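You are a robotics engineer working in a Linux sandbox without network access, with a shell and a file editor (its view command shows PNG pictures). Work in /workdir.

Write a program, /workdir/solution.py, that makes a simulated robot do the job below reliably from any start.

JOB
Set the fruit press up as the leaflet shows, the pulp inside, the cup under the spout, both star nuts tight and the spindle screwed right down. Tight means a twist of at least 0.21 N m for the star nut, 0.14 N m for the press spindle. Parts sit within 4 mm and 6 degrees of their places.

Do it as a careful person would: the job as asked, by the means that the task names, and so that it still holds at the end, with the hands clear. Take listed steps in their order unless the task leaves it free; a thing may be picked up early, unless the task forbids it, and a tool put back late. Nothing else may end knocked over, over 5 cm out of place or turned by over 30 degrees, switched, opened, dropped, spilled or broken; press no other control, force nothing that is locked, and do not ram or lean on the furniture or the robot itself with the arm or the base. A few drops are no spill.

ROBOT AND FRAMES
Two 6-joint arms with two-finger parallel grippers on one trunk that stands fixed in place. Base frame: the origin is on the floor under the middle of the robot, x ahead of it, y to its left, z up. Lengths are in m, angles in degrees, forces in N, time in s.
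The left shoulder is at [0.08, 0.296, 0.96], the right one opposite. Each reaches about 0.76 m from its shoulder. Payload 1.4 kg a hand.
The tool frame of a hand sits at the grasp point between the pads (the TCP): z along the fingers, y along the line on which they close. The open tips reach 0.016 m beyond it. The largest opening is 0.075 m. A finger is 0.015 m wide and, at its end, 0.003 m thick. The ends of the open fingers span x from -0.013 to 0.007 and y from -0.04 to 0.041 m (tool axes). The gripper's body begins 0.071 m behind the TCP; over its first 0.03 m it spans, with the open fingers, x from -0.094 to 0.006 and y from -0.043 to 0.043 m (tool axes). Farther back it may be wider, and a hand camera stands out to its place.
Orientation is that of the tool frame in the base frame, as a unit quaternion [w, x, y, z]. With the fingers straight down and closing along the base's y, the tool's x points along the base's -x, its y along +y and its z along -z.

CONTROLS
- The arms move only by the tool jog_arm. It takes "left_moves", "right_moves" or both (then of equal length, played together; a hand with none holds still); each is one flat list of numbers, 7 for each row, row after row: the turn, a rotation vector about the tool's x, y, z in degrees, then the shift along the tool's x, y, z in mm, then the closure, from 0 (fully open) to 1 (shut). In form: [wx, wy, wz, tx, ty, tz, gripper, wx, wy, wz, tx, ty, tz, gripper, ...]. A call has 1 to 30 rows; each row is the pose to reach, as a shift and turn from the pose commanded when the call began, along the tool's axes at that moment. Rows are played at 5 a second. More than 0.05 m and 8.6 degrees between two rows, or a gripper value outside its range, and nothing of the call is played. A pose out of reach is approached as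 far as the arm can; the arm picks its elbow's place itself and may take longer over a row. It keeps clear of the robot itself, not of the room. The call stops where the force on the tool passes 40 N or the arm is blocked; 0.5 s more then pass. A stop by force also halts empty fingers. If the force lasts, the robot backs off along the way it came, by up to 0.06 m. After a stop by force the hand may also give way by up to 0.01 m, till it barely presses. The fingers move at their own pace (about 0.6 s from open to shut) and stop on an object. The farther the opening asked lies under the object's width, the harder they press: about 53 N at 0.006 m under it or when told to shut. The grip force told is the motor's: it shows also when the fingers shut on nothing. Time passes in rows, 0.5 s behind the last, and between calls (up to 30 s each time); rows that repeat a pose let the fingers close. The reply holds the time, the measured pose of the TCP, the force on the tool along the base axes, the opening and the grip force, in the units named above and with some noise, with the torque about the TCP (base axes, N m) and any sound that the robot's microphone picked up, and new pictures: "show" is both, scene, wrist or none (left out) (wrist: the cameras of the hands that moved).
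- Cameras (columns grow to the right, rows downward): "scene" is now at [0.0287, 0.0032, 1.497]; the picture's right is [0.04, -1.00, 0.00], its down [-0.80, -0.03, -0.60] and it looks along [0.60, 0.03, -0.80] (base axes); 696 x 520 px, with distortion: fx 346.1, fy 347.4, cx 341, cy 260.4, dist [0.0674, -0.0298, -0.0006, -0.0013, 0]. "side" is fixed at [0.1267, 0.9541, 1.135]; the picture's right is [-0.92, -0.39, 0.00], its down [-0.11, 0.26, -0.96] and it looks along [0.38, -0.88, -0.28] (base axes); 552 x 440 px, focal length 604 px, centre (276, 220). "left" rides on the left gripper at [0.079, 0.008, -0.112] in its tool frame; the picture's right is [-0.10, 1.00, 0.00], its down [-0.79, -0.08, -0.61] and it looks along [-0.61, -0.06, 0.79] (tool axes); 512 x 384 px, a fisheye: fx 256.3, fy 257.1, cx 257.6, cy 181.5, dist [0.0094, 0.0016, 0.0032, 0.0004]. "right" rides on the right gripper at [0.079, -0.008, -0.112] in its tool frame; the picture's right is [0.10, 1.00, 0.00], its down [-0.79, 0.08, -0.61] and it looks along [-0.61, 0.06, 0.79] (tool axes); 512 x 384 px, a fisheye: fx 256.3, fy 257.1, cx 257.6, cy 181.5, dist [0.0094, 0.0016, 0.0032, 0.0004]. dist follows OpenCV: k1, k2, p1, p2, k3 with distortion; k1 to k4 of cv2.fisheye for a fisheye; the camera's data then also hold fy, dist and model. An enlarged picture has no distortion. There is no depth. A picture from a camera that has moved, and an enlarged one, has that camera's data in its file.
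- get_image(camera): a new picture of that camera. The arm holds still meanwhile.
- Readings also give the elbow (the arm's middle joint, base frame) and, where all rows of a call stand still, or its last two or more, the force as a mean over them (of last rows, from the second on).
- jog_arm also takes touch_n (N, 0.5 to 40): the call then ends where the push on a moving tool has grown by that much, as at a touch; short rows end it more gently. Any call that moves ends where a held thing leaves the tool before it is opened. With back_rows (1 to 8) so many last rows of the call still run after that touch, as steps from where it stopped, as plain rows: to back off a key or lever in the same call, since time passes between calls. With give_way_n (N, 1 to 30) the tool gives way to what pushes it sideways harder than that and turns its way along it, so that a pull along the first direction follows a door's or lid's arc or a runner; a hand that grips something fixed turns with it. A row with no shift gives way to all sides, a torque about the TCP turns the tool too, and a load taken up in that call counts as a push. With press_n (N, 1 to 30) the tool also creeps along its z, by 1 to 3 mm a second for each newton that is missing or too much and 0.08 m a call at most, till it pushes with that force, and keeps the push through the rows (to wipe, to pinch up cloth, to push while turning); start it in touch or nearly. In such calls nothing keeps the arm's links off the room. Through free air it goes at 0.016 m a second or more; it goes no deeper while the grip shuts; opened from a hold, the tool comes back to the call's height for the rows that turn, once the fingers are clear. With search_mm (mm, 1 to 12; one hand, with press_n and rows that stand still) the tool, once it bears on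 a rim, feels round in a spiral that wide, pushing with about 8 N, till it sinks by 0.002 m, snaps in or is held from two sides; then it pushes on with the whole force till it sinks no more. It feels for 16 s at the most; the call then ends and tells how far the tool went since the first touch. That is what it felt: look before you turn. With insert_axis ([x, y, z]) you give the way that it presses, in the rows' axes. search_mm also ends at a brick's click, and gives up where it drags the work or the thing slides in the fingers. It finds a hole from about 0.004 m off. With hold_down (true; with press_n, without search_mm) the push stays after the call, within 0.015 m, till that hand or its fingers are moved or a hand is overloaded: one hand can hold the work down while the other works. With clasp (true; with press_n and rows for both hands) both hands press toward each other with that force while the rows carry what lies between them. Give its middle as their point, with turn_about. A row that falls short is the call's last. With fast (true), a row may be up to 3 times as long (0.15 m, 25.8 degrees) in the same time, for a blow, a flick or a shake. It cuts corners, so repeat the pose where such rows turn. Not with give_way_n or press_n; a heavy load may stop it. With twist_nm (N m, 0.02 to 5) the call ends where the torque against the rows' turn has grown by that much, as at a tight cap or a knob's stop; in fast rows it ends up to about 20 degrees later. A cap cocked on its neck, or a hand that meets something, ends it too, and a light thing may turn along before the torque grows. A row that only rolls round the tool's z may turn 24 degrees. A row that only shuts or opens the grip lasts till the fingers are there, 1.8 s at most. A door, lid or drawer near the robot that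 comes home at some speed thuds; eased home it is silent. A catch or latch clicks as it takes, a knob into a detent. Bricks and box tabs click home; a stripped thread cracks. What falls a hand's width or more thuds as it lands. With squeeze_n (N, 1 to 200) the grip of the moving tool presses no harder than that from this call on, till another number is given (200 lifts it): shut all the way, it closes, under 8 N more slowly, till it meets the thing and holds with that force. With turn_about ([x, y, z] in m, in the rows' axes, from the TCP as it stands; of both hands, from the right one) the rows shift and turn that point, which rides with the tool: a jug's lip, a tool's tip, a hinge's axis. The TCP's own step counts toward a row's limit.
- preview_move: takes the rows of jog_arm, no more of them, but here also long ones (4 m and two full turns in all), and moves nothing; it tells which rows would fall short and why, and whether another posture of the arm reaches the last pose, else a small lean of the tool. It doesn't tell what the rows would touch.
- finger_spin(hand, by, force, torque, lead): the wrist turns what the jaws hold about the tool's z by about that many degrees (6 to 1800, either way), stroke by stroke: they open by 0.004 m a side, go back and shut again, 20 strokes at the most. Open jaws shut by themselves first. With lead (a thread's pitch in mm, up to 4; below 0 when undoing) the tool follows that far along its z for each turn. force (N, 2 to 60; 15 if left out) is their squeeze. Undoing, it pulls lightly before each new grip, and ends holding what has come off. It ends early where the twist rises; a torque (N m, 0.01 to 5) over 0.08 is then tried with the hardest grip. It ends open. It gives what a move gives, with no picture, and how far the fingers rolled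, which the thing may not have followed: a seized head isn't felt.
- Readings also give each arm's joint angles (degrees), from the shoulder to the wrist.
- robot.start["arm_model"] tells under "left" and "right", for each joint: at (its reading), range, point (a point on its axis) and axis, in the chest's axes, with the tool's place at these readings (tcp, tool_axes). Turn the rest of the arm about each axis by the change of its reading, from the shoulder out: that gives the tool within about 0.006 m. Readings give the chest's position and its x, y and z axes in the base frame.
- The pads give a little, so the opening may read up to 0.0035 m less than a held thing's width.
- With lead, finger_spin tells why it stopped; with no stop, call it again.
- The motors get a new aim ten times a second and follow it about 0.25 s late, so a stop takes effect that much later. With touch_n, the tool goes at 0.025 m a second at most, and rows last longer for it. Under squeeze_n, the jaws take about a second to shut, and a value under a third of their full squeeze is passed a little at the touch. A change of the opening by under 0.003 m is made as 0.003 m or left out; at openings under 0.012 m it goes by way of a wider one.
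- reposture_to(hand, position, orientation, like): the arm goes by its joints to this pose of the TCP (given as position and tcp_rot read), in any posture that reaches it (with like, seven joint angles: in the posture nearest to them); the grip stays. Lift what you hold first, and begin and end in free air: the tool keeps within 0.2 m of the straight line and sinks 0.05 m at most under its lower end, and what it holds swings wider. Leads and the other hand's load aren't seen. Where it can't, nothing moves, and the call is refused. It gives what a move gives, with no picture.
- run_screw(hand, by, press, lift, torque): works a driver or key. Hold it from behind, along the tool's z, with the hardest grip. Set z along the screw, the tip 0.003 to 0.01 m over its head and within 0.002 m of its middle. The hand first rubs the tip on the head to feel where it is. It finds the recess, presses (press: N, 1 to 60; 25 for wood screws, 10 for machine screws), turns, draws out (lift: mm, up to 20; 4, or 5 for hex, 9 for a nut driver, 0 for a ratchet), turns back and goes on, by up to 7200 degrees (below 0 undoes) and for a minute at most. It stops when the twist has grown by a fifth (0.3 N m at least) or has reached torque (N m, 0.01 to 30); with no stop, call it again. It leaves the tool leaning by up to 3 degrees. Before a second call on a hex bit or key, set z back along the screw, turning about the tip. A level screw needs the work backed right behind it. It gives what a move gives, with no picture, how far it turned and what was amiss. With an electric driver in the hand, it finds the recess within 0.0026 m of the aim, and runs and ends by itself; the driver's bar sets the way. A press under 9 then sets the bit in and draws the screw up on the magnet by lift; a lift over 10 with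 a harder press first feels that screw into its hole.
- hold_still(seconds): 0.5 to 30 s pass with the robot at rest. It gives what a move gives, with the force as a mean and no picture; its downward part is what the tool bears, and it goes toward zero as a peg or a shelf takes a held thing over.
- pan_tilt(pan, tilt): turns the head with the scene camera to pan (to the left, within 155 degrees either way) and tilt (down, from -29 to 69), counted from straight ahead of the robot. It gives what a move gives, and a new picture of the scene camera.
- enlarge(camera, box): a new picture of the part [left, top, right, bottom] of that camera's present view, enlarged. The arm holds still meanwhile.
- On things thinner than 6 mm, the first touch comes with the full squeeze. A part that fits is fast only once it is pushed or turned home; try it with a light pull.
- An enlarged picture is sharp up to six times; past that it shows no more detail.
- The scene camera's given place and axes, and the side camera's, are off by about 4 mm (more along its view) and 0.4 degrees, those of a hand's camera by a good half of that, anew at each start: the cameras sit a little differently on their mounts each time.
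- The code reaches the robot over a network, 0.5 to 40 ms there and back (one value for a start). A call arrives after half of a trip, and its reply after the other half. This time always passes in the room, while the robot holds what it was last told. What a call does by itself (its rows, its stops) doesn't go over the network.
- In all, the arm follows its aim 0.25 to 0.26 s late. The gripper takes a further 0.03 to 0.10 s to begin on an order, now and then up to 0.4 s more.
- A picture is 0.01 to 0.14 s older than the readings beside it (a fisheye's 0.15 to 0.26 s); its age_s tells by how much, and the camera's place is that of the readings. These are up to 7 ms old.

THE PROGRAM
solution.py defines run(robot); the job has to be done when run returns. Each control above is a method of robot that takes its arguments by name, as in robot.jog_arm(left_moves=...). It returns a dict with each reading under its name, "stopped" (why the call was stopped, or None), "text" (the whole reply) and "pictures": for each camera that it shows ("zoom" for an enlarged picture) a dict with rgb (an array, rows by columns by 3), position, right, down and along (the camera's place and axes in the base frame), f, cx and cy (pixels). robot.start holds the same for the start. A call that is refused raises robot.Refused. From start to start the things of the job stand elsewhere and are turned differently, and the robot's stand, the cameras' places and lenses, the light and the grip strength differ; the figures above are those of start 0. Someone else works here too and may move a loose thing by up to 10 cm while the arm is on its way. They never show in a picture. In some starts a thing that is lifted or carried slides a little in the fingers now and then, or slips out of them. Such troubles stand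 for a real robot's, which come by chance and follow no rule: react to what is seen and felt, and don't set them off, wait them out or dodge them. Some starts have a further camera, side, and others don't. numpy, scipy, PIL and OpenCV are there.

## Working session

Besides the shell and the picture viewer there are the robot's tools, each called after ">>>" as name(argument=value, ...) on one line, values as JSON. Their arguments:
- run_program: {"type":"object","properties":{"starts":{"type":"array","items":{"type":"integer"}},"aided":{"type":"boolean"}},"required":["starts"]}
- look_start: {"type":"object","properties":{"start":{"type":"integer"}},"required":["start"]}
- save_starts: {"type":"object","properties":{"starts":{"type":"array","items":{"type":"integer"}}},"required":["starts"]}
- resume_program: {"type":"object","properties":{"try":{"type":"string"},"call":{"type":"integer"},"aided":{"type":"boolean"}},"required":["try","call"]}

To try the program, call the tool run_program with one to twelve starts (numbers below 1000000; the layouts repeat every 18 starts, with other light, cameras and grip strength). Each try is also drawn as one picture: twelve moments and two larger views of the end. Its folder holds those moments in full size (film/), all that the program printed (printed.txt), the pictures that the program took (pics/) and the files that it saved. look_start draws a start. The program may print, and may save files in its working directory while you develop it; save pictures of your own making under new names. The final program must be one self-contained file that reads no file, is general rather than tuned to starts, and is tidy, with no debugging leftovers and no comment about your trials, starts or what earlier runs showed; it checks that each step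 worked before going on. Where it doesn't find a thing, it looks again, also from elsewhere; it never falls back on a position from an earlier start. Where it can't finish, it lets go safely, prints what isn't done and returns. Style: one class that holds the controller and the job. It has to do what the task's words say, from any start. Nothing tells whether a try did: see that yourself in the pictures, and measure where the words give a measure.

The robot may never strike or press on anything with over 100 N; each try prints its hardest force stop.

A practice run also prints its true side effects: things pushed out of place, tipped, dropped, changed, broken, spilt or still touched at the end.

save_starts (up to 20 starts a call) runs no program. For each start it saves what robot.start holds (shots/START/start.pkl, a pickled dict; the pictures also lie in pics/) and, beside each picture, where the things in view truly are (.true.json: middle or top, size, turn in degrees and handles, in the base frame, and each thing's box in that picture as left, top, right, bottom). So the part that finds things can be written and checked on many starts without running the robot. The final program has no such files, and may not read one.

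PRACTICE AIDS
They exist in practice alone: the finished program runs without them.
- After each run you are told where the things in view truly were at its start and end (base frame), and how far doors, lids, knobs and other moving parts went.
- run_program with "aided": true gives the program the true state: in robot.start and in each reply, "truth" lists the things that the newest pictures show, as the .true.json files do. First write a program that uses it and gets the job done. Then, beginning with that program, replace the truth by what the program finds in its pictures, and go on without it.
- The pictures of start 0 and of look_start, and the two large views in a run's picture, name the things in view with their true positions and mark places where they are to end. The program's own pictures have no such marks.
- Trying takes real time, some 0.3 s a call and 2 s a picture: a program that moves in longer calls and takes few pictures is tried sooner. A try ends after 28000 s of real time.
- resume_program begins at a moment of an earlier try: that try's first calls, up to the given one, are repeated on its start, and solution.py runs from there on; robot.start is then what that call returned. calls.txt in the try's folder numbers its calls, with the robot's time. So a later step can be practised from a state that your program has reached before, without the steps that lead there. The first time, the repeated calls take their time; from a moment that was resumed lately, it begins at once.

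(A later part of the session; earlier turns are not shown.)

```bash
cd /workdir; cat src/g_see.py; for s in 79 89; do wc -l runs/048_start$s/calls.txt; tail -2 runs/048_start$s/calls.txt | cut -c1-200; ls runs/048_start$s/pics | wc -l; done
```

```text
    # ------------------------------------------------------------ seeing

    def picture(self, camera, P=None):
        """A new picture of the camera, enlarged on the points P if there are any."""
        lens = self.lens[camera]
        if camera in HANDS:
            self.come_to_rest(camera)
        if P is None:
            return self.locate_camera(camera, dict(self.robot.get_image(camera=camera)["pictures"][camera]))
        now = dict(lens, q=self.q.get(camera), lash_side=self.lash_side.get(camera))
        U, size = pixels(dict(lens, frame=self.camera_at(now, self.cal)), P), np.array(lens["rgb"].shape[1::-1])
        low, high = U.min(0).clip(0, size), U.max(0).clip(0, size)
        box = np.clip(max((high - low) / (1, 1 if camera in HANDS else 0.75)) + 16, 100, 300) * np.array([1, 0.75])
        corner = np.clip((low + high - box) / 2, 0, size - box)
        reply = self.robot.enlarge(camera=camera, box=[int(v) for v in (*corner, *(corner + box))])
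        return self.locate_camera(camera, dict(reply["pictures"]["zoom"]))

    def bounds(self, name, T=None, margin=0.0):
        """Points that span a thing, with a margin."""
        P = self.shape_of(name)["edges"][:, :3]
        return apply(self.place[name] if T is None else T, P + margin * unit(P - P.mean(0)))

    def blockers(self, pic, *names):
        """What may hide the things named in a picture."""
        out = [(self.shape_of(n)["solids"], T, -0.5 * MM) for n, T in self.place.items() if n not in names and n != "leaflet"]
        if pic["camera"] == "scene":
            out.append(([PLATFORM], np.eye(4), -4 * MM))
        else:
            h = pic["camera"]
            out.append((hand_solids(self.gap(h)), self.tool(h), -1.5 * MM))
            if self.carried(h) and self.held["name"] not in names:
                out.append((self.shape_of(self.held["name"])["solids"], self.tool(h) @ self.held["grip"], -2 * MM))
        return out

    def viewpoints(self, h, point, reach=(0.26, 0.36), skip=()):
        """Clear postures from which the hand's camera has the point in view, at a distance within reach."""
        n, yaw = 400, heading(point - self.shoulder[h])
        frames = []
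        for turn, tilt, roll, angle, d in self.random.uniform((-110, -10, -20, 14, reach[0]), (110, 45, 20, 24, reach[1]), (n, 5)):
            sight = self.camera_place[h] + d * spun(1, -angle)[:3, 2]
            frames.append(hand_frame(point, yaw + turn, tilt) @ spun(0, roll) @ frame(-sight))
        Q, frames = self.joints_at(h, frames), np.array(frames)
        good = np.flatnonzero(self.room_in_joints(h, Q) > 8)
        good = good[self.clearance(h, Q[good], FULL_OPENING, carried=self.carried(h)) >= 0.029] if len(good) else good
        blockers = [(self.shape_of(name)["solids"], T, -5 * MM) for name, T in self.place.items() if name not in skip]
        return Q[[i for i in good if not skip or unblocked(point[None], apply(frames[i], self.camera_place[h]), blockers)[0]]]

    def calibrate(self, h):
        """Looks at the base from postures that differ as much as they can."""
        if h in self.calibrated:
            return
        self.park(HANDS[h == "left"])
        middle = apply(self.place["base"], [0.02, 0, 0.05])
        Q = self.viewpoints(h, middle)
        weights = np.array([3, 1.5, 1, 1.5, 1.5, 0.6])
        visited, seen = [], 0
        for _ in range(10):
            if seen == 6 or not len(Q):
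                break
            apart = [np.linalg.norm((Q - q) * weights, axis=1) for q in visited]
            visited.append(Q[np.argmax(np.min(apart, 0)) if visited else np.argmin(np.abs(Q - Q.mean(0)).sum(1))])
            self.go(h, visited[-1], 5)
            before = {name: inv(self.place["base"]) @ T for name, T in self.place.items()}
            seen += self.sight_base(self.picture(h, middle + around(0.125, 0)), 0.6)
            self.place = {name: self.place["base"] @ T for name, T in before.items()}
        if seen < 3:
            raise RuntimeError(f"the {h} hand's camera does not find the base")
        self.calibrated.add(h)

    def rests(self, name):
        """The ways in which a thing may lie on the table."""
        return RESTS.get(kind_of(name), [np.eye(4)]) + FALLS.get(kind_of(name), []) * (name in self.traces)

    def whole(self, name):
        """The thing with which this one is measured."""
        return "rack" if name in self.racked else name

    def parts_of(self, name):
        """A thing with those others that are measured as one with it."""
        return (name, *{"rack": self.racked, "base": [n for n in ("hoop", "beam") if n in self.seated]}.get(name, ()))

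    def model_of(self, name):
        if name == "rack":
            return rack_shape(self.racked.values())
        return joined(self.shape_of(name), [(self.shape_of(n), self.seated[n]) for n in self.parts_of(name)[1:]])

    def overlaps(self, name, T):
        """Tells whether the thing at T would lie within another one."""
        for other, B in self.place.items():
            if other not in (*self.parts_of(name), "leaflet"):
                for a, b, between in ((name, other, inv(B) @ T), (other, name, inv(T) @ B)):
                    P = np.vstack([np.zeros((0, 3))] + [P for _, P in self.shape_of(a)["inside"]])
                    if np.any(distance(self.shape_of(b)["solids"], apply(between, P)) < -3 * MM):
                        return True
        return False

    def search(self, pics, names, lenience=0.0, where=slice(None)):
        """Searches the free table in the pictures for the things named and notes their places; the best fits come first."""
        ground, found = self.ground[where] * [1, 1, 0] + self.table * UP, []
        for pic, name in itertools.product(pics, {kind_of(n): n for n in names}.values()):
            others = [(self.shape_of(n)["solids"], T, 0.0) for n, T in self.place.items()] + [([PLATFORM], np.eye(4), 0.0)]
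            found += [(score, kind_of(name), T) for score, T in
                      find_thing(pic, self.model_of(name), self.rests(name), ground, others, self.blockers(pic), self.random)]
        for score, kind, T in sorted(found, key=lambda f: -f[0]):
            name = next((n for n in names if kind_of(n) == kind and n not in self.place), None)
            if name and score >= BELIEF.get(kind, 1.15) - lenience and not self.overlaps(name, T):
                self.put(name, T)
        return all(name in self.place for name in names)

    def measure(self, pic, name, prior, covariance):
        return measured(pic, self.model_of(name), prior, covariance, self.blockers(pic, *self.parts_of(name)), self.random)

    def sight(self, pic, name, T, least=0.5):
        """Looks for a thing at T, then farther around, and notes where it is. Tells whether it was seen.

        Away from the press it can only have shifted and turned on the table.
        """
        on_press = norm((T - self.place["base"])[:2, 3]) < 0.12
        for mm, up, tilt, more in ((1.5, 2.5, 1.5, 0.0), (3, 7, 4, 0.15), (7, 10, 9, 0.25)):
            fit = self.measure(pic, name, T, doubt((mm, mm, up), (tilt, tilt, mm)) if on_press else doubt((2 * mm, 2 * mm, 1.5), (0.4, 0.4, mm)))
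            twin = any(kind_of(n) == kind_of(name) and norm((B - fit["frame"])[:3, 3]) < 0.014 for n, B in self.place.items() if n != name)
            if fit["share"] > least + more and (not more or fit["merit"] > 0.6) and not twin:
                self.put(name, fit["frame"])
                return True
        return False

    def put(self, name, T):
        """Notes a thing's place, with what it holds."""
        if name == "base":
            self.put_base(T)
        self.place[name] = T
        if name == "rack":
            self.place.update({stave: T @ RACK_POCKETS[k] for stave, k in self.racked.items()})

    def forget(self, name):
        for part in self.parts_of(name):
            self.place.pop(part, None)
        self.racked.pop(name, None)
        self.seated.pop(name, None)

    def trace(self, name, T):
        """Notes a place at which to look first if the thing goes missing."""
        self.traces[name] = [T, *[B for B in self.traces.get(name, []) if norm((T - B)[:3, 3]) > 0.004][:2]]

    def overview(self, pan, tilt):
        reply = self.note(self.robot.pan_tilt(pan=pan, tilt=tilt))
        self.lens["scene"] = dict(reply["pictures"]["scene"], given=camera_frame(reply["pictures"]["scene"]))
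        return self.locate_camera("scene", self.lens["scene"])

    def tiles(self):
        """Enlarged pictures from the head of the table around the base."""
        middle = self.place["base"][:3, 3]
        return [self.picture("scene", middle + points(xs, [y - 0.2, y + 0.2], [0]))
                for xs in ((-0.25, 0.06), (-0.02, 0.36)) for y in (0.3, 0, -0.32)]

    def find_base(self):
        """Measures the press from the head, searching for it if it is not where it was. Gives the head's picture."""
        for view in HEAD_VIEWS:
            pic, place = self.overview(*view), dict(self.place)
            self.loosen_base(1.0, 0.5)
            seen = "base" in place and self.sight_base(self.picture("scene", self.bounds("base")), 0.5)
            if not seen:
                self.ground = table_top(pic, self.table) if "base" not in place else self.ground
                self.place = {name: T for name, T in place.items() if name not in ("base", *self.seated)}
                self.loosen_base(8.0, 4.0)
                seen = self.search([pic], ["base"]) and self.sight_base(self.picture("scene", self.bounds("base")), 0.5)
            if seen:
                pic["frame"] = self.camera_at(pic, self.cal)
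                return pic
            self.place = place
        raise RuntimeError("the press base is not to be seen")

    def survey(self):
        """Parks the arms and finds the things from the head."""
        for h in HANDS:
            self.play(h, self.joint_path(h, [self.joints(h), np.r_[self.joints(h)[0], PARK[h][1:]], PARK[h]]))
        pic = self.find_base()
        self.racked = {f"stave{k}": k for k in range(len(RACK_POCKETS))}
        pics = self.tiles()
        self.search([pic], ["rack", "beam"])
        self.search(pics, [n for n in LOOSE if n not in self.place and kind_of(n) not in ("nut", "spindle")])
        self.shapes["leaflet"] = leaflet_shape(pic, self.place["base"], self.blockers(pic))
        self.place["leaflet"] = flat(0, 0, self.table)
        self.search(pics, ["spindle"])
        self.search(pics, ["nut0", "nut1"])
        for name in [n for n in LOOSE if n not in self.place]:
            any(self.search([self.picture("scene", point + around(0.08, 0))], [name], 0.0, self.near(point, 0.04))
                for point in self.likely_spots(pics, name))

    def near(self, point, within):
        return np.linalg.norm((self.ground - point)[:, :2], axis=1) < within

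    def sight_point(self, name, T):
        """The point at which to look for a thing that may be at T."""
        P = self.bounds(name, T)
        return np.r_[P.mean(0)[:2], max(self.table, P[:, 2].max() - 0.04)]

    def inspect(self, name, point, within):
        """Looks with a hand's camera for a thing near a point: at its traces there, and on the table."""
        for h in sorted(HANDS, key=lambda h: norm(point - self.shoulder[h])):
            Q = self.viewpoints(h, point + 0.02 * UP, (0.2, 0.3), [name])
            if len(Q):
                steepness = unit([apply(T, self.camera_place[h]) - point for T in self.tools_at(h, Q)])[:, 2]
                self.go(h, Q[np.argmax(steepness + 0.1 * self.random.random(len(Q)))], 5)
                pic = self.picture(h, point + np.vstack([around(within + 0.03, 0), around(within + 0.03, 0.04)]))
                if (any(self.sight(pic, name, T) for T in self.traces.get(name, []) if norm(self.sight_point(name, T) - point) < within)
                        or self.search([pic], [name], 0.15, self.near(point, within)) and self.sight(pic, name, self.place[name], 0.55)):
                    return True
                self.forget(name)
                break
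        return False

    def likely_spots(self, pics, name):
        """The points on the table, best first, where something in the pictures resembles the thing."""
        where = np.ones(len(self.ground), bool)
        for _ in range(3):
            if not self.search(pics, [name], 0.3, where):
                return
            point = self.sight_point(name, self.place[name])
            where &= ~self.near(point, 0.03)
            self.forget(name)
            yield point

    def find(self, name):
        """Looks for a thing with the hands: where it seems to be from the head, where it was, and where the head cannot see."""
        self.park(*HANDS)
        pic, traces, base = self.find_base(), self.traces.get(name, []), self.place["base"][:3, 3]
        likely = [self.sight_point(name, T) for T in traces if self.sight(self.picture("scene", self.bounds(name, T, 0.02)), name, T, 0.6)]
        self.forget(name)
        unseen = [(0.22, y, self.table) for y in (0, 0.15, -0.15, 0.3, -0.3)] + [base + p for p in around(0.17, 0, n=6)]
        spots = itertools.chain(((point, 0.06) for point in itertools.chain(likely, self.likely_spots([*self.tiles(), pic], name))),
                                ((np.array(point), 0.11) for point in [self.sight_point(name, T) for T in traces] * 2 + unseen))
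        if not any(self.inspect(name, point, within) for point, within in spots):
            raise RuntimeError(f"the {name} is not to be found")
1694 runs/048_start79/calls.txt
1693 3184.8 s jog_arm
1694 3185.5 s reposture_to
370
1242 runs/048_start89/calls.txt
1241 2535.7 s jog_arm
1242 2536.4 s reposture_to
336
```

```bash
cd /workdir; nproc; for d in runs/048_* runs/044_* runs/043_*; do f=$(ls $d/pics | head -1); echo $d $(stat -c %y $d/solution.py | cut -c6-19) $(stat -c %y $d/pics/$f | cut -c12-19) $(stat -c %y $d/calls.txt | cut -c12-19) $(tail -1 $d/calls.txt | cut -d' ' -f1-3); done; cat dev.py; diff <(cat press.py) runs/043_start36/solution.py | tail -60
```

```text
2
runs/048_start72 01-02 21:28:39 00:00:00 00:00:00 1636 3226.1 s
runs/048_start74 01-02 21:28:23 00:00:00 00:00:00 1314 2762.8 s
runs/048_start75 01-02 21:28:05 00:00:00 00:00:00 1274 2509.8 s
runs/048_start77 01-02 21:28:34 00:00:00 00:00:00 1075 2232.4 s
runs/048_start79 01-02 21:28:04 00:00:00 00:00:00 1694 3185.5 s
runs/048_start80 01-02 21:28:06 00:00:00 00:00:00 1806 3323.5 s
runs/048_start81 01-02 21:28:19 00:00:00 00:00:00 1636 3040.3 s
runs/048_start83 01-02 21:28:23 00:00:00 00:00:00 1032 2157.5 s
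runs/048_start84 01-02 21:28:38 00:00:00 00:00:00 1297 2584.3 s
runs/048_start85 01-02 21:28:23 00:00:00 00:00:00 1157 2319.4 s
runs/048_start87 01-02 21:28:39 00:00:00 00:00:00 1540 3049.7 s
runs/048_start89 01-02 21:28:05 00:00:00 00:00:00 1242 2536.4 s
runs/044_start54 01-02 05:30:04 00:00:00 00:00:00 1425 3022.2 s
runs/044_start57 01-02 05:30:22 00:00:00 00:00:00 1594 2981.3 s
runs/044_start59 01-02 05:30:39 00:00:00 00:00:00 1437 2738.5 s
runs/044_start62 01-02 05:30:37 00:00:00 00:00:00 1411 2646.0 s
runs/044_start63 01-02 05:30:20 00:00:00 00:00:00 1573 3125.0 s
runs/044_start64 01-02 05:30:04 00:00:00 00:00:00 1722 3225.2 s
runs/044_start65 01-02 05:30:39 00:00:00 00:00:00 1031 2139.5 s
runs/044_start67 01-02 05:30:36 00:00:00 00:00:00 1065 2214.2 s
runs/044_start69 01-02 05:30:20 00:00:00 00:00:00 709 1226.5 s
runs/044_start76 01-02 05:30:22 00:00:00 00:00:00 1440 2736.3 s
runs/044_start78 01-02 05:30:05 00:00:00 00:00:00 1245 2529.2 s
runs/044_start88 01-02 05:30:04 00:00:00 00:00:00 1600 3125.0 s
runs/043_start36 01-02 05:15:52 00:00:00 00:00:00 143 284.8 s
runs/043_start44 01-02 05:15:56 00:00:00 00:00:00 135 265.9 s
runs/043_start46 01-02 05:15:56 00:00:00 00:00:00 134 273.3 s
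runs/043_start52 01-02 05:15:38 00:00:00 00:00:00 184 354.2 s
runs/043_start55 01-02 05:15:38 00:00:00 00:00:00 125 236.0 s
runs/043_start66 01-02 05:15:38 00:00:00 00:00:00 139 273.4 s
runs/043_start68 01-02 05:15:36 00:00:00 00:00:00 136 284.2 s
runs/043_start70 01-02 05:15:53 00:00:00 00:00:00 170 311.2 s
import os
os.environ['OPENBLAS_NUM_THREADS']='1'
import sys,pickle,time,faulthandler,traceback; sys.path.insert(0,'/workdir')
import press
from press import *
cv2.setNumThreads(1)
np.set_printoptions(suppress=True,linewidth=200,precision=2)
D=np.degrees; RAD=np.radians; U1=spread(1,1)
def watchdog(sec): faulthandler.dump_traceback_later(sec,exit=True,file=open('watchdog.txt','w'))
def slim(p): return {k:v for k,v in p.items() if not isinstance(k,tuple) and k!='colours'}
class Counting:
    def __init__(s,robot,n=0): s._r=robot; s.start=robot.start; s.Refused=robot.Refused; s.n=n; s.truth=None; s.base=None
    def __getattr__(s,k):
        f=getattr(s._r,k)
        def g(**kw):
            s.n+=1; r=f(**kw)
            if r.get('truth'): s.truth=r['truth']
            return r
        return g
def seen_edges(pic,m,T,bl): return in_view(pic,facing_edges(pic,m,T),T,bl)
def f1(v): return ' '.join('%.1f'%x for x in np.ravel(v))
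_bf=press.best_fit; SH=[0]
def _best(*a):
    r=_bf(*a); SH[0]=r['share']; return r
press.best_fit=_best
class Dev(FruitPress):
    """logs everything"""
    LOG=None; pics=[]
    def log(s,*a): print('[%d %.0fs]'%(s.robot.n,s.last['t']),*a,file=Dev.LOG)
    def picture(s,c,P=None):
        p=super().picture(c,P); p['n']=s.robot.n; return p
    def keep(s,pic,tag,model,T,prior,bl):
        E=seen_edges(pic,model,T,bl); pic.setdefault('marks',[]).append(pixels(pic,apply(T,E[:,:3])))
        im=pic['rgb'][:,:,::-1].copy()
        for U,c in zip(pic['marks'],[(255,255,0),(0,255,0),(255,0,255)]*5):
            for u in U-.5: cv2.circle(im,(int(u[0]*8),int(u[1]*8)),6,c,-1,cv2.LINE_AA,3)
        os.makedirs('fit',exist_ok=True); cv2.imwrite('fit/%04d.jpg'%pic.get('n',0),im)
        pickle.dump((slim(pic),tag,model,prior,T,bl),open('fit/%04d_%s.pkl'%(pic.get('n',0),tag),'wb'))
    def sight_base(s,pic,*a,**k):
        e,_=s.apparent_base(pic,s.cal); f0=pic['frame']; b0=s.place['base']; ok=super().sight_base(pic,*a,**k)
        s.log('  base',pic['camera'],ok,'share %.2f'%SH[0],'moved',f1(gap_to(e,f0@inv(pic['frame'])@s.place['base'])/U1),'| base',f1(gap_to(b0,s.place['base'])[[0,1,2,5]]/U1[[0,1,2,5]]))
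        s.keep(pic,'base',s.model_of('base'),s.place['base'],e,s.blockers(pic,*s.parts_of('base'))); return ok
    def measure(s,pic,name,prior,cov,*a,**k):
        f=super().measure(pic,name,prior,cov,*a,**k); T=f['frame']; s.log('  measure',name,'%.2f/%.2f'%(f['share'],f['merit']),f1(gap_to(prior,T)/U1))
        s.keep(pic,name,s.model_of(name),T,(prior,cov),s.blockers(pic,*s.parts_of(name))); return f
    def glide(s,h,T,*a,**k):
        pt=s.held['grip'] if s.held else np.eye(4); d=gap_to(s.tool(h),T); ok=super().glide(h,T,*a,**k)
        if k.get('rest',3): s.log('  glide',f1(d[:3]*1e3),'err',f1(gap_to(T@pt,s.tool(h)@pt)/U1),'F',f1(s.last[h+'_force']),s.last['stopped'] or '')
        return ok
    def settle(s,h,goal,tol,point=np.eye(4),*a,**k):
        n=s.robot.n; e=gap_to(goal,s.tool(h)@point)/U1; ok=super().settle(h,goal,tol,point,*a,**k); s.robot.n>n and s.log('  settle',ok,s.robot.n-n,f1(e),'->',f1(gap_to(goal,s.tool(h)@point)/U1)); return ok
    def close(s,h,sq):
        n=s.robot.n; g=super().close(h,sq); s.log('  close',s.robot.n-n,'gap %.1f'%g,s.last[h+'_grasp_force']); return g
    def note(s,r):
        if r.get('stopped') or 'ound' in r.get('text','').replace('round',''): s.log('  !!',r.get('stopped'),[l for l in r.get('text','').split('\n') if 'ound' in l][:2])
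        return super().note(r)
    def save(s,tag):
        d={k:v for k,v in s.__dict__.items() if k!='robot'}; d['lens']={c:slim(p) for c,p in s.lens.items()}
        os.makedirs('ck',exist_ok=True); pickle.dump((d,s.robot.n),open(f'ck/{tag}.pkl','wb')); s.log('CHECKPOINT',tag,'cpu %.0f'%time.process_time())
def boot(robot,cls,ck=None,sec=3000):
    watchdog(sec); Dev.LOG=open('log.txt','w',buffering=1)
    if not ck: return cls(Counting(robot))
    d,n=pickle.load(open('/workdir/runs/'+ck,'rb')); j=cls.__new__(cls); j.__dict__.update(d); j.robot=Counting(robot,n); j.shapes.update(SHAPES); j.__dict__.update({k:v for k,v in dict(traces={},tried=[],last_drop=None,adrift=set()).items() if k not in d}); return j
def tilt_of(g): return round(math.degrees(math.atan2(np.hypot(*g['pose'][:2,2]),-g['pose'][2,2])))
def say(p): return f"{p['hand']} tilt {tilt_of(p['grip'])} w {p['grip']['width']} drop {p['drop']} via {p['approach'][0]} effort {p['effort']:.1f}"
def _twist(s,h,name):
    M=FruitPress.twist(s,h,name)
    if getattr(s,'_tn',0)!=s.robot.n: s._tn=s.robot.n; s.log('  twist %.2f'%M,'yaw %.1f'%heading((inv(s.place[name])@s.tool(h))[:3,1]),'off',f1(apply(inv(s.place[name])@s.tool(h),PAD*MM)*1e3),'gap %.1f'%s.gap(h))
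    return M
Dev.twist=_twist
def _ss(s,h,name):
    z=FruitPress.sight_screw(s,h,name); s.log('  screw seen',z,'counted %.1f'%(s.seated[name][2,3]/MM)); return z
Dev.sight_screw=_ss
def _sw(s,name):
    r=FruitPress.sweep(s,name); s.log('sweep',name,r[0],tilt_of(r[1]),r[2]); return r
Dev.sweep=_sw
def _wrap(fn,fmt):
    def w(s,*a,**k):
        r=getattr(FruitPress,fn)(s,*a,**k); s.log(fmt(s,r,*a,**k)); return r
    setattr(Dev,fn,w)
def slotno(t): return next((f'slot{i}' for i,x in enumerate(SLOTS) if x is t),'spot' if t.get('loose') else 'seat')
_wrap("choose",lambda s,r,name,t,*a:f"CHOOSE {name} -> {slotno(r[1])} {say(r[0])} at {f1(s.place[name][:2,3]*1e3)}")
_wrap('sits',lambda s,r,h,name,t:f"SITS {name} {r}")
_wrap('seen_inside',lambda s,r,*a:f"  seen_inside {r}")
_wrap('sight',lambda s,r,pic,name,*a:f"  sight {pic['camera']} {name} {r}")
_wrap('find',lambda s,r,name:f"FOUND {name} {f1(s.place[name][:3,3]*1e3)} lean {lean(s.place[name]):.0f}")
_wrap('survey',lambda s,r:"SURVEY "+' '.join(f"{n}({s.place[n][0,3]*1e3:.0f},{s.place[n][1,3]*1e3:.0f})" if n in s.place else n+'(??)' for n in ('base',*LOOSE))+f" yaw {heading(s.place['base'][:3,0]):.0f}")
def _print(*a):
    print(*a); e=sys.exc_info()[1]; print('PRINT',*a,traceback.format_exc()[-900:] if e and not isinstance(e,RuntimeError) else '',file=Dev.LOG)
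press.print=_print
def _persist(s,attempt,*a):
    if a and a[0] in s.seated and kind_of(a[0]) in THREADS and a[0] in getattr(s,'finished',()): return
    if attempt.__name__=='prepare' and s.calibrated==set(HANDS): return
    if a and a[0] in s.seated and kind_of(a[0]) not in THREADS: return
    FruitPress.persist(s,attempt,*a); s.finished=(*getattr(s,'finished',()),*a[:1]); s.save('%02d'%len(s.seated))
    if len(s.seated)>=getattr(s,'stop_at',99): raise KeyboardInterrupt
Dev.persist=_persist
def _fs(s):
    if 'spindle' not in s.seated: s.forget('spindle')
    s.persist(s.advance,'spindle',SEATS['spindle'])
Dev.fit_spindle=_fs
def _fst(s):
    if s.racked: FruitPress.fit_staves(s)
Dev.fit_staves=_fst
_wrap('inspect',lambda s,r,name,p,*a:f"inspect {name} {f1(p[:2]*1e3)} {r} "+(f1(s.place[name][:3,3]*1e3) if r else ''))
_wrap('fix_aim',lambda s,r,h:f'  fix_aim {s.adrift}')
def go_on(j,last=99):
    j.stop_at=last
    if not hasattr(j,'finished'): j.finished=tuple(j.seated)
    try: j.run(); j.log('END cpu %.0f'%time.process_time())
    except KeyboardInterrupt: j.log('STOP')
    except Exception as e: j.log('FAILED',traceback.format_exc()[-900:])
    try: j.overview(0,56); j.picture('scene',j.bounds('base',margin=.04))
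    except Exception: pass

TRUE={'stave':('stave',45),'strainer':('strainer',9),'parcel':('pulp',27),'hoop':('hoop',8),'plate':('plate',17),'beam':('beam',12)}
def versus(s,name,T,h):
    """estimate minus truth, relative to the base: along the camera's level line of sight, across it, up"""
    tr=s.robot.truth
    if not tr or kind_of(name) not in TRUE: return ''
    tr=tr['things'] if isinstance(tr,dict) else tr
    b=[t for t in tr if t['name']=='press base']; s.robot.base=b[0] if b else s.robot.base
    if not s.robot.base: return ''
    key,z=TRUE[kind_of(name)]; c=apply(T,[0,0,z*MM]); B=s.place['base']; off=np.array(s.robot.base['centre'])-apply(B,[.03,0,.0985])
    ts=[t for t in tr if key in t['name']]
    if not ts: return ''
    t=min(ts,key=lambda t:norm(np.array(t['centre'])-c)); e=(c+off-t['centre'])/MM; u=unit((c-apply(s.tool(h),s.camera_place[h]))*[1,1,0])
    return f"TRUTH {name} {f1([e@u,e@np.cross(UP,u),e[2]])} tilt {t['tilt']} est {lean(T):.1f} yaw {(heading(T[:3,0])-heading(B[:3,0])-t.get('yaw',0)+s.robot.base.get('yaw',0)+45)%90-45:.1f} off {f1(off/MM)}"
_wrap('measure_held',lambda s,r,pic:'  held '+f1(np.sqrt(np.diag(s.held['doubt']))/U1)+' '+versus(s,s.held['name'],s.held_frame(),s.held['hand']))
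_wrap('look_at',lambda s,r,h,name:'  looked '+versus(s,name,s.place[name],h))
_wrap('sits',lambda s,r,h,name,t:f"SITS {name} {r} "+(f1(gap_to(s.target_frame(t),s.place[name])[:3]/MM)+' target'+versus(s,name,s.target_frame(t),h)))
def _rest(s,h):
    n=s.robot.n; q=s.q[h]; FruitPress.come_to_rest(s,h)
    if s.robot.n>n+1: s.log('  rest',s.robot.n-n,f1(D(s.q[h]-q)),'q',f1(D(q)))
Dev.come_to_rest=_rest
def implied(s,h):
    """aim minus reading, by the motors' force"""
    J=jacobian(s.shoulder[h],s.q[h],s.read[h][:3,3]); return -(J[:3].T@s.last[h+'_force']+J[3:].T@s.last[h+'_ft_torque'])/JOINT_STIFFNESS
class Verbose(Dev):
    N=40
    def send(s,h,aims,path=(),**o):
        n=s.robot.n; ok=super().send(h,aims,path,**o); A=D(np.array(aims))
        s.log('   send',len(aims),{k:v for k,v in o.items()},'room %.1f'%joint_room(np.array(aims)).min(),'end %.1f'%joint_room(s.aim[h]),'| aim-q',f1(D(s.aim[h]-s.q[h])),'| implied',f1(D(implied(s,h))),'| q',f1(D(s.q[h])),'' if ok else s.last['text'][:300].replace('\n',' '))
        s.cnt=getattr(s,'cnt',0)+1
        if s.cnt>s.N: raise KeyboardInterrupt
        return ok
<         effort, grip, tools = min(options, key=lambda option: option[0])
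<         if effort == np.inf:
<             raise RuntimeError("neither the spout nor a post is within reach")
<         self.opening[h] = grip["opening"]
<         self.go(h, self.joints_at(h, tools[0] @ shift(z=-40)))
<         self.glide(h, tools[0], 6)
<         if self.grasp(h, grip, 15):
<             self.play(h, self.joints_at(h, tools), 3, free=False)
<             self.put_base(frame((self.tool(h) - tools[-1])[:3, 3] * [1, 1, 0]) @ bases[-1])
<             self.loosen_base(6.0, 4.0)
<             self.set_opening(h, grip["opening"])
<         self.glide(h, self.tool(h) @ shift(z=-40), 6, free=False)
<         self.park(h)
<         self.find_base()
<         return False
< 
<     def fit_cup(self):
<         self.persist(self.present_spout)
<         self.persist(self.advance, "cup", SEATS["cup"])
< 
<     def steps(self):
<         def fitting(name, target=None, attempt=self.advance):
<             return functools.partial(self.persist, attempt, name, target or SEATS[name])
< 
<         return [("finding the parts", functools.partial(self.persist, self.prepare)), ("the strainer", fitting("strainer")),
<                 ("the pulp", fitting("parcel", attempt=self.centre)), ("the staves", self.fit_staves), ("the hoop", fitting("hoop")),
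<                 ("the pressing plate", fitting("plate")), ("the cross beam", fitting("beam")),
<                 ("the first star nut", fitting("nut0", STUDS[0])), ("the second star nut", fitting("nut1", STUDS[1])),
<                 ("the spindle", self.fit_spindle), ("the cup", self.fit_cup)]
< 
<     def let_go(self):
<         """Sets down what is held and takes the hands away."""
<         self.draw_back()
<         if self.held:
<             self.held["stops"] = itertools.chain(*(self.spots(self.held["name"], leaning) for leaning in (False, True)))
<             self.put_down()
<             self.draw_back()
< 
<     def run(self):
<         steps = self.steps()
<         try:
<             while steps:
<                 steps[0][1]()
<                 steps.pop(0)
<         except Exception as trouble:
<             print(f"Stopped: {trouble}. Not done: {', '.join(name for name, _ in steps)}.")
<         else:
<             print("The press is set up.")
<         try:
<             self.let_go()
<         except Exception as trouble:
<             print(f"The hands are not clear: {trouble}.")
< 
< 
< def run(robot):
<     FruitPress(robot).run()
---
> import sys; sys.path.insert(0,'/workdir')
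> from dev import *
> def run(robot): go_on(boot(robot,Dev,None,2500),last=2)
```

```bash
cd /workdir; cat src/h_plan.py; ls runs/048_start79/pics | sed -n 30,110p | tr '\n' ' '
```

```text
    # ------------------------------------------------------------ choosing grips

    def fallen(self, name):
        return kind_of(name) in FALLEN_GRIPS and name in self.place and lean(self.place[name]) > 45

    def turnings(self, name):
        """The turns that make no difference to a thing."""
        ends = [np.eye(4), END_OVER_END] if kind_of(name) == "stave" and self.fallen(name) else [np.eye(4)]
        return np.array([end @ spun(2, a) for end in ends for a in np.arange(0, 360, self.shape_of(name)["period"] or 15)])

    def efforts(self, h, tools, openings, skip=(), grace=0.0):
        """How awkward each way is, from near limits and near things; infinite where it cannot be gone.

        tools holds the tool's frames as [way, stop], and openings the jaws' opening on each way; grace eases the margins.
        """
        Q = self.joints_at(h, tools)
        room = self.room_in_joints(h, Q).min(1) - 2 + grace
        clear = np.where(room > 0, NO_GAP, 0)
        for stop, opening in itertools.product(range(Q.shape[1]), set(openings)):
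            ways = np.flatnonzero((clear > 0) & (openings == opening))
            if len(ways):
                clear[ways] = np.minimum(clear[ways], self.clearance(h, Q[ways, stop], opening, skip, fine=True) + 2 * grace * MM)
        return np.where(clear > 0, 3 / (room.clip(0) + 0.5) + 3 / (clear.clip(0) / MM + 0.5), np.inf)

    def holds(self, h, name, options, stops, skip=(), grace=0.0):
        """For each grip the least effort of holding the thing at all the frames stops, and the turn that gives it."""
        turnings, poses = self.turnings(name), np.array([g["pose"] for g in options])
        tools = np.array(stops)[None, None] @ turnings[None, :, None] @ poses[:, None, None]
        openings = np.repeat([g["opening"] for g in options], len(turnings))
        effort = self.efforts(h, tools.reshape(-1, len(stops), 4, 4), openings, skip, grace).reshape(len(options), -1)
        return effort.min(1), turnings[effort.argmin(1)]

    def above(self, T, mm):
        """The frame T so much higher, and farther from the robot's platform if it lies close to that."""
        return shift(mm * np.interp(T[0, 3], [0.19, 0.23], [0.35, 0]), 0, mm) @ T

    def ways_to_take(self, h, name, grace):
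        """The grips with which the hand can take the thing from where it is."""
        T, options = self.place[name], (FALLEN_GRIPS if self.fallen(name) else GRIPS)[kind_of(name)]
        effort, turn = self.holds(h, name, options, [T, self.above(T, HOVER / 2), self.above(T, HOVER)], grace=grace)
        return [{"name": name, "hand": h, "grip": g, "take": t, "effort": e + g["cost"] + self.staleness(name, h, g)}
                for g, e, t in zip(options, effort, turn) if e < np.inf]

    def staleness(self, name, h, grip):
        """What speaks against a grip because the thing has been taken much like that before."""
        return sum(0.6 * max(0.0, 1 - norm(rotvec(inv(grip["pose"]) @ pose)) / 0.5) for *before, pose in self.tried if before == [name, h])

    def ways_to_put(self, h, name, target, options, grace=0.0):
        """For each grip the easiest way to put the thing in its place, or None."""
        best = [None] * len(options)
        for approach, drop in itertools.product(target["approaches"], target["drops"]) if options else ():
            corners = np.array([*approach, *{(x, 0, drop): x for x in (target["slide"], 0)}], float)
            stops = [self.beside(target, p) for p in (*corners[::-1], *(corners[1:] + corners[:-1]) / 2)]
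            effort, turn = self.holds(h, name, options, stops, [name], grace)
            for i, e in enumerate(effort + 0.06 * drop):
                if e < (best[i]["effort"] if best[i] else np.inf):
                    best[i] = {"effort": e, "put": turn[i], "approach": approach, "drop": drop}
        return best

    def way_to_put_held(self, target):
        grip = {"pose": inv(self.held["grip"]), "opening": self.held["opening"]}
        return self.ways_to_put(self.held["hand"], self.held["name"], target, [grip], 1.5)[0]

    def target_frame(self, target):
        return target["pose"] if target.get("loose") else self.place["base"] @ target["pose"]

    def beside(self, target, offset):
        """The target's frame shifted by so many millimetres: along its own axes on the press, along the room's on the table."""
        return shift(*offset) @ target["pose"] if target.get("loose") else self.target_frame(target) @ shift(*offset)

    def takes(self, *names, grace=0.0):
        """For each hand the easiest way to take one of these like things with each grip."""
        ways = {h: sorted((way for name in names for way in self.ways_to_take(h, name, grace)), key=lambda way: -way["effort"]) for h in HANDS}
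        return {h: list({id(way["grip"]): way for way in ways[h]}.values()) for h in HANDS}

    def easiest(self, name, takes, target):
        """The easiest of the takes whose grip also puts the thing in its place, with the way to do so; or None."""
        plans = [{**take, **put, "effort": take["effort"] + put["effort"]} for h, ways in takes.items()
                 for take, put in zip(ways, self.ways_to_put(h, name, target, [way["grip"] for way in ways])) if put]
        return min(plans, key=lambda plan: plan["effort"], default=None)

    def free_slots(self):
        return [slot for slot in SLOTS if not any(np.allclose(slot["pose"], T) for T in self.seated.values())]

    def spots(self, name, leaning=False):
        """Places where a thing can be set down for a while: free slots for a stave, and the free table away from its edges.

        With leaning it is let go on an edge, from which it tips into its usual rest.
        """
        yield from self.free_slots() if kind_of(name) == "stave" and not leaning else ()
        rim, body = cv2.convexHull(self.ground[:, :2].astype(np.float32)), self.bounds(name, self.rests(name)[0])
        edge = frame((0, body[:, 1].min(), 0))
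        tipped = edge @ spun(0, leaning * (45 if kind_of(name) == "beam" else 22)) @ inv(edge)
        room = 0.04 + np.linalg.norm((body - body.mean(0))[:, :2], axis=1).max()
        frames = (flat(x, y, self.table, yaw) @ frame(-body.mean(0) * [1, 1, 0])
                  for x, y, yaw in self.random.uniform((0.26, -0.48, 0), (0.56, 0.48, 360), (1500, 3))
                  if cv2.pointPolygonTest(rim, (x, y), True) > room)
        free = (T for T in frames if all(distance(self.shape_of(n)["solids"], apply(inv(B) @ T, body)).min() > 0.025
                                         for n, B in self.place.items() if n != name))
        for T in itertools.islice(free, 100):
            yield dict(seat(T @ tipped @ self.rests(name)[0], 0, 2.5, from_above(HOVER)), loose=True, rest=T @ self.rests(name)[0])

    def rest_frame(self, stop):
        """Where a thing comes to rest that is let go at a stop."""
        return stop["rest"] if stop.get("loose") else self.target_frame(stop)

    def choose(self, name, target, grace=0.0):
        """The plan for a thing's next move and where that ends: at the target, or at a spot where it is gripped anew."""
        here, takes = self.place[name], self.takes(name, grace=grace)
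        toppled = name == "beam" and self.fallen(name)
        plan = None if toppled else self.easiest(name, takes, target)
        best = (plan["effort"] if plan else np.inf, plan, target)
        for count, spot in enumerate(self.spots(name, toppled)):
            if best[0] < EASY + count / 5:
                break
            first = spot is not target and self.easiest(name, takes, spot)
            if first:
                self.place[name] = self.rest_frame(spot)
                then = self.easiest(name, self.takes(name), target)
                self.place[name] = here
                best = min(best, ((first["effort"] + then["effort"]) * 0.7 + 2 if then else np.inf, first, spot), key=lambda b: b[0])
        if best[0] == np.inf and grace >= 4:
            self.forget(name)
            raise RuntimeError(f"no grip takes the {name} to its place")
        return best[1:] if best[0] < np.inf else self.choose(name, target, grace + 2)

    def slot_order(self):
        """The free slots in an order that leaves room for the fingers: worked out backward, the easiest one last."""
        slots, order, takes = self.free_slots(), [], self.takes(*self.racked)
        for h in HANDS:
            efforts = {id(way["grip"]): way["effort"] for way in takes[h]}
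            takes[h] = [{"grip": g, "effort": min(3.0, efforts.get(id(g), 3.0))} for g in GRIPS["stave"]]
        self.place.update({f"stave{100 + k}": self.target_frame(slot) for k, slot in enumerate(slots)})

        def effort(k):
            return (self.easiest(f"stave{100 + k}", takes, slots[k]) or {"effort": np.inf})["effort"]

        while len(order) < len(slots):
            order.append(min(set(range(len(slots))) - set(order), key=effort))
            del self.place[f"stave{100 + order[-1]}"]
        return [slots[k] for k in order[::-1]]
028_zoom.png 033_zoom.json 033_zoom.png 038_zoom.json 038_zoom.png 043_zoom.json 043_zoom.png 052_zoom.json 052_zoom.png 057_zoom.json 057_zoom.png 063_zoom.json 063_zoom.png 068_zoom.json 068_zoom.png 073_zoom.json 073_zoom.png 080_zoom.json 080_zoom.png 085_zoom.json 085_zoom.png 096_zoom.json 096_zoom.png 102_zoom.json 102_zoom.png 1034_zoom.json 1034_zoom.png 105_zoom.json 105_zoom.png 1071_zoom.json 1071_zoom.png 1075_zoom.json 1075_zoom.png 1083_zoom.json 1083_zoom.png 1087_zoom.json 1087_zoom.png 1090_zoom.json 1090_zoom.png 1096_zoom.json 1096_zoom.png 1099_zoom.json 1099_zoom.png 1102_zoom.json 1102_zoom.png 1108_zoom.json 1108_zoom.png 1116_zoom.json 1116_zoom.png 111_zoom.json 111_zoom.png 1132_zoom.json 1132_zoom.png 1151_zoom.json 1151_zoom.png 1169_zoom.json 1169_zoom.png 1188_zoom.json 1188_zoom.png 122_zoom.json 122_zoom.png 1254_zoom.json 1254_zoom.png 1321_zoom.json 1321_zoom.png 132_zoom.json 132_zoom.png 1373_zoom.json 1373_zoom.png 139_zoom.json 139_zoom.png 1438_zoom.json 1438_zoom.png 143_zoom.json 143_zoom.png 1503_zoom.json 1503_zoom.png 152_zoom.json 152_zoom.png 1531_zoom.json 1531_zoom.png 
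```

```bash
cd /workdir; for d in runs/048_* runs/044_*; do echo $d $(awk '{if($4=="pan_tilt"){p=$1;n=0} else if(p&&$4=="enlarge"){n++} else if(p){printf "%s:%s ",p,n;p=0}}' $d/calls.txt); done; cat runs/048_start79/pics/143_zoom.json; cat tmp/cam.py; grep -n "def measured" -A32 src/d_pictures.py; grep -n "def sight_base" -A32 src/f_core.py;  grep -n "def doubt" -A10 src/*.py
```

```text
runs/048_start72 4:7 129:2 579:1 599:1 1315:7 1594:1 1605:1
runs/048_start74 4:7 135:2 199:1 215:1 1040:7
runs/048_start75 3:7 127:2 933:7
runs/048_start77 4:7 131:2 859:7
runs/048_start79 3:7 133:2 532:1 1470:7
runs/048_start80 4:7 133:2 1395:1 1424:7
runs/048_start81 4:7 135:2 1269:7
runs/048_start83 3:7 127:2 845:7
runs/048_start84 4:7 133:2 1015:7
runs/048_start85 4:8 133:2 698:7 888:7
runs/048_start87 4:7 141:2 740:1 771:1 1249:7
runs/048_start89 4:7 135:2 555:1 564:1 975:7
runs/044_start54 4:7 134:2 577:1 1124:7 1374:1 1385:2
runs/044_start57 3:7 131:2 513:8 1229:7 1257:8
runs/044_start59 3:7 132:2 240:1 623:10 1232:7
runs/044_start62 4:7 122:9 166:2 517:10 614:10 721:10 845:10 949:10 1077:10 1188:10 1300:10
runs/044_start63 4:7 131:2 546:1 1365:7
runs/044_start64 3:7 126:2 1130:1 1466:7
runs/044_start65 3:7 129:2 507:1 838:7
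runs/044_start67 4:8 127:2 642:7 795:7
runs/044_start69 4:7 142:2 541:10 625:1
runs/044_start76 4:7 138:2 1158:7
runs/044_start78 4:7 128:2 697:8 1028:7
runs/044_start88 3:7 141:2 1324:7
{"position": [0.3694, -0.0904, 0.8416], "right": [0.0405, 0.9971, 0.0648], "down": [0.0195, -0.0656, 0.9977], "along": [0.999, -0.0391, -0.022], "f": 474.9, "cx": 270.1, "cy": 332.9, "age_s": 0.179}import numpy as np, cv2, json
def load(f):
    p=json.load(open(f[:-4]+'.json')); p={k:(np.array(v) if isinstance(v,list) else v) for k,v in p.items()}
    p['rgb']=cv2.imread(f)[:,:,::-1].copy(); return p
def axes(p): return np.array([p['right'],p['down'],p['along']])
def ray(p,u,v):
    K=np.array([[p['f'],0,p['cx']],[0,p.get('fy',p['f']),p['cy']],[0,0,1.]]); x=np.array([[[u,v]]],float)
    if p.get('model')=='fisheye': n=cv2.fisheye.undistortPoints(x,K,p['dist'])[0,0]
    else: n=cv2.undistortPoints(x,K,p.get('dist'))[0,0]
    return np.r_[n,1]@axes(p)
def onz(p,u,v,z):
    d=ray(p,u,v); return p['position']+d*(z-p['position'][2])/d[2]
def tri(obs):
    A=np.zeros((3,3));b=np.zeros(3)
    for p,u,v in obs:
        d=ray(p,u,v); d/=np.linalg.norm(d); M=np.eye(3)-np.outer(d,d); A+=M; b+=M@p['position']
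    return np.linalg.solve(A,b)
236:def measured(pic, model, prior, covariance, blockers, random):
237-    """Fits a thing that is about at prior to the picture; the fit also tells what doubt is left.
238-
239-    Its size in the picture tells its distance no better than the model is true.
240-    """
241-    ray = np.r_[prior[:3, 3] - pic["frame"][:3, 3], 0, 0, 0] * 0.6 * model["rough"] / model["radius"]
242-    wide = covariance + np.outer(ray, ray) + doubt(0, (0, 0, 8 * (len(model["phases"]) > 1)), prior)
243-    fits = {a: best_fit(pic, model, prior @ spun(2, a), wide, blockers, random) for a in model["phases"]}
244-    phase = max(fits, key=lambda a: quality(fits[a]))
245-    fit, gain = fits[phase], covariance @ np.linalg.inv(wide)
246-    left = covariance - gain @ covariance + gain @ np.linalg.inv(np.linalg.inv(wide) + fit["information"]) @ gain.T
247-    return dict(fit, frame=nudged(prior, gain @ gap_to(prior, fit["frame"] @ spun(2, -phase))), doubt=(left + left.T) / 2)
248-
249-
250-def patches_on(pic, height, classes, least):
251-    """A level grid of points, and the outlines (in grid steps) of the patches of these colours at least so wide on it."""
252-    X, Y = np.meshgrid(np.arange(0.16, 1.1, GRID), np.arange(-0.9, 0.9, GRID), indexing="ij")
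253-    P = np.stack([X, Y, np.full(X.shape, height)], -1)
254-    size = round(least / GRID)
255-    mask = cv2.morphologyEx(np.isin(colours_at(pic, P), classes).astype(np.uint8), cv2.MORPH_OPEN, np.ones((size, size), np.uint8))
256-    return P, cv2.findContours(mask, cv2.RETR_EXTERNAL, cv2.CHAIN_APPROX_SIMPLE)[0]
257-
258-
259-def table_top(pic, height):
260-    """A grid of points on the table: within the common outline of the large bare patches in the picture."""
261-    P, patches = patches_on(pic, height, [LIGHT], 0.036)
262-    large = [c for c in patches if cv2.contourArea(c) * GRID ** 2 > 0.06]
263-    inside = np.ones(P.shape[:2], np.uint8)
264-    if large:
265-        inside = cv2.fillConvexPoly(0 * inside, cv2.convexHull(np.vstack(large)), 1)
266-    return P[inside > 0]
267-
268-
127:    def sight_base(self, pic, least=0.42):
128-        """Measures the base in the picture and improves the calibration by it. Tells whether it was seen."""
129-        expected, J = self.apparent_base(pic, self.cal)
130-        S = J @ self.cal_doubt @ J.T
131-        width = float(np.sqrt(np.trace(S[:3, :3])))
132-        model, blockers = self.model_of("base"), self.blockers(pic, *self.parts_of("base"))
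133-        for _ in range(1 if width < 0.003 else 4):
134-            fit = best_fit(pic, model, expected, 2 * S + doubt(0.7, 0.15), blockers, self.random)
135-            if fit["share"] > least:
136-                break
137-        else:
138-            return False
139-        noise = np.linalg.inv(fit["information"] + np.linalg.inv(doubt(30, 10))) + doubt((0.2, 0.2, 0.5), 0.1, pic["frame"])
140-        cal = self.cal
141-        for _ in range(3 if width > 0.003 else 1):
142-            expected, J = self.apparent_base(pic, cal) if cal is not self.cal else (expected, J)
143-            K = self.cal_doubt @ J.T @ np.linalg.inv(J @ self.cal_doubt @ J.T + noise)
144-            cal = self.cal + K @ (gap_to(expected, fit["frame"]) + J @ (cal - self.cal))
145-        self.cal_doubt = self.cal_doubt - K @ J @ self.cal_doubt
146-        self.cal_doubt = (self.cal_doubt + self.cal_doubt.T) / 2
147-        self.put_base(nudged(self.place["base"], cal[BASE]))
148-        self.cal, self.cal[BASE] = cal, 0
149-        pic["frame"] = self.camera_at(pic, self.cal)
150-        return True
151-
152-    def loosen_base(self, mm=0.2, deg=0.1):
153-        """Allows for the base having been pushed by about so much."""
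154-        self.cal_doubt[BASE, BASE] += spread((mm, mm, 0), (0, 0, deg)) ** 2
155-
156-    def put_base(self, T):
157-        """Notes the base's place, with all that sits on it; the table's height goes by it."""
158-        for name in self.place:
159-            self.place[name] = frame((T[2, 3] - self.table) * UP) @ self.place[name]
src/a_frames.py:108:def doubt(mm, deg, T=np.eye(4), lever=(0, 0, 0)):
src/a_frames.py-109-    """The covariance of a nudge, from standard deviations along the axes of T, for a frame that lies lever from the pivot."""
src/a_frames.py-110-    A = np.kron(np.eye(2), T[:3, :3]) * spread(mm, deg)
src/a_frames.py-111-    A[:3] += np.cross(A[3:].T, lever).T
src/a_frames.py-112-    return A @ A.T
```

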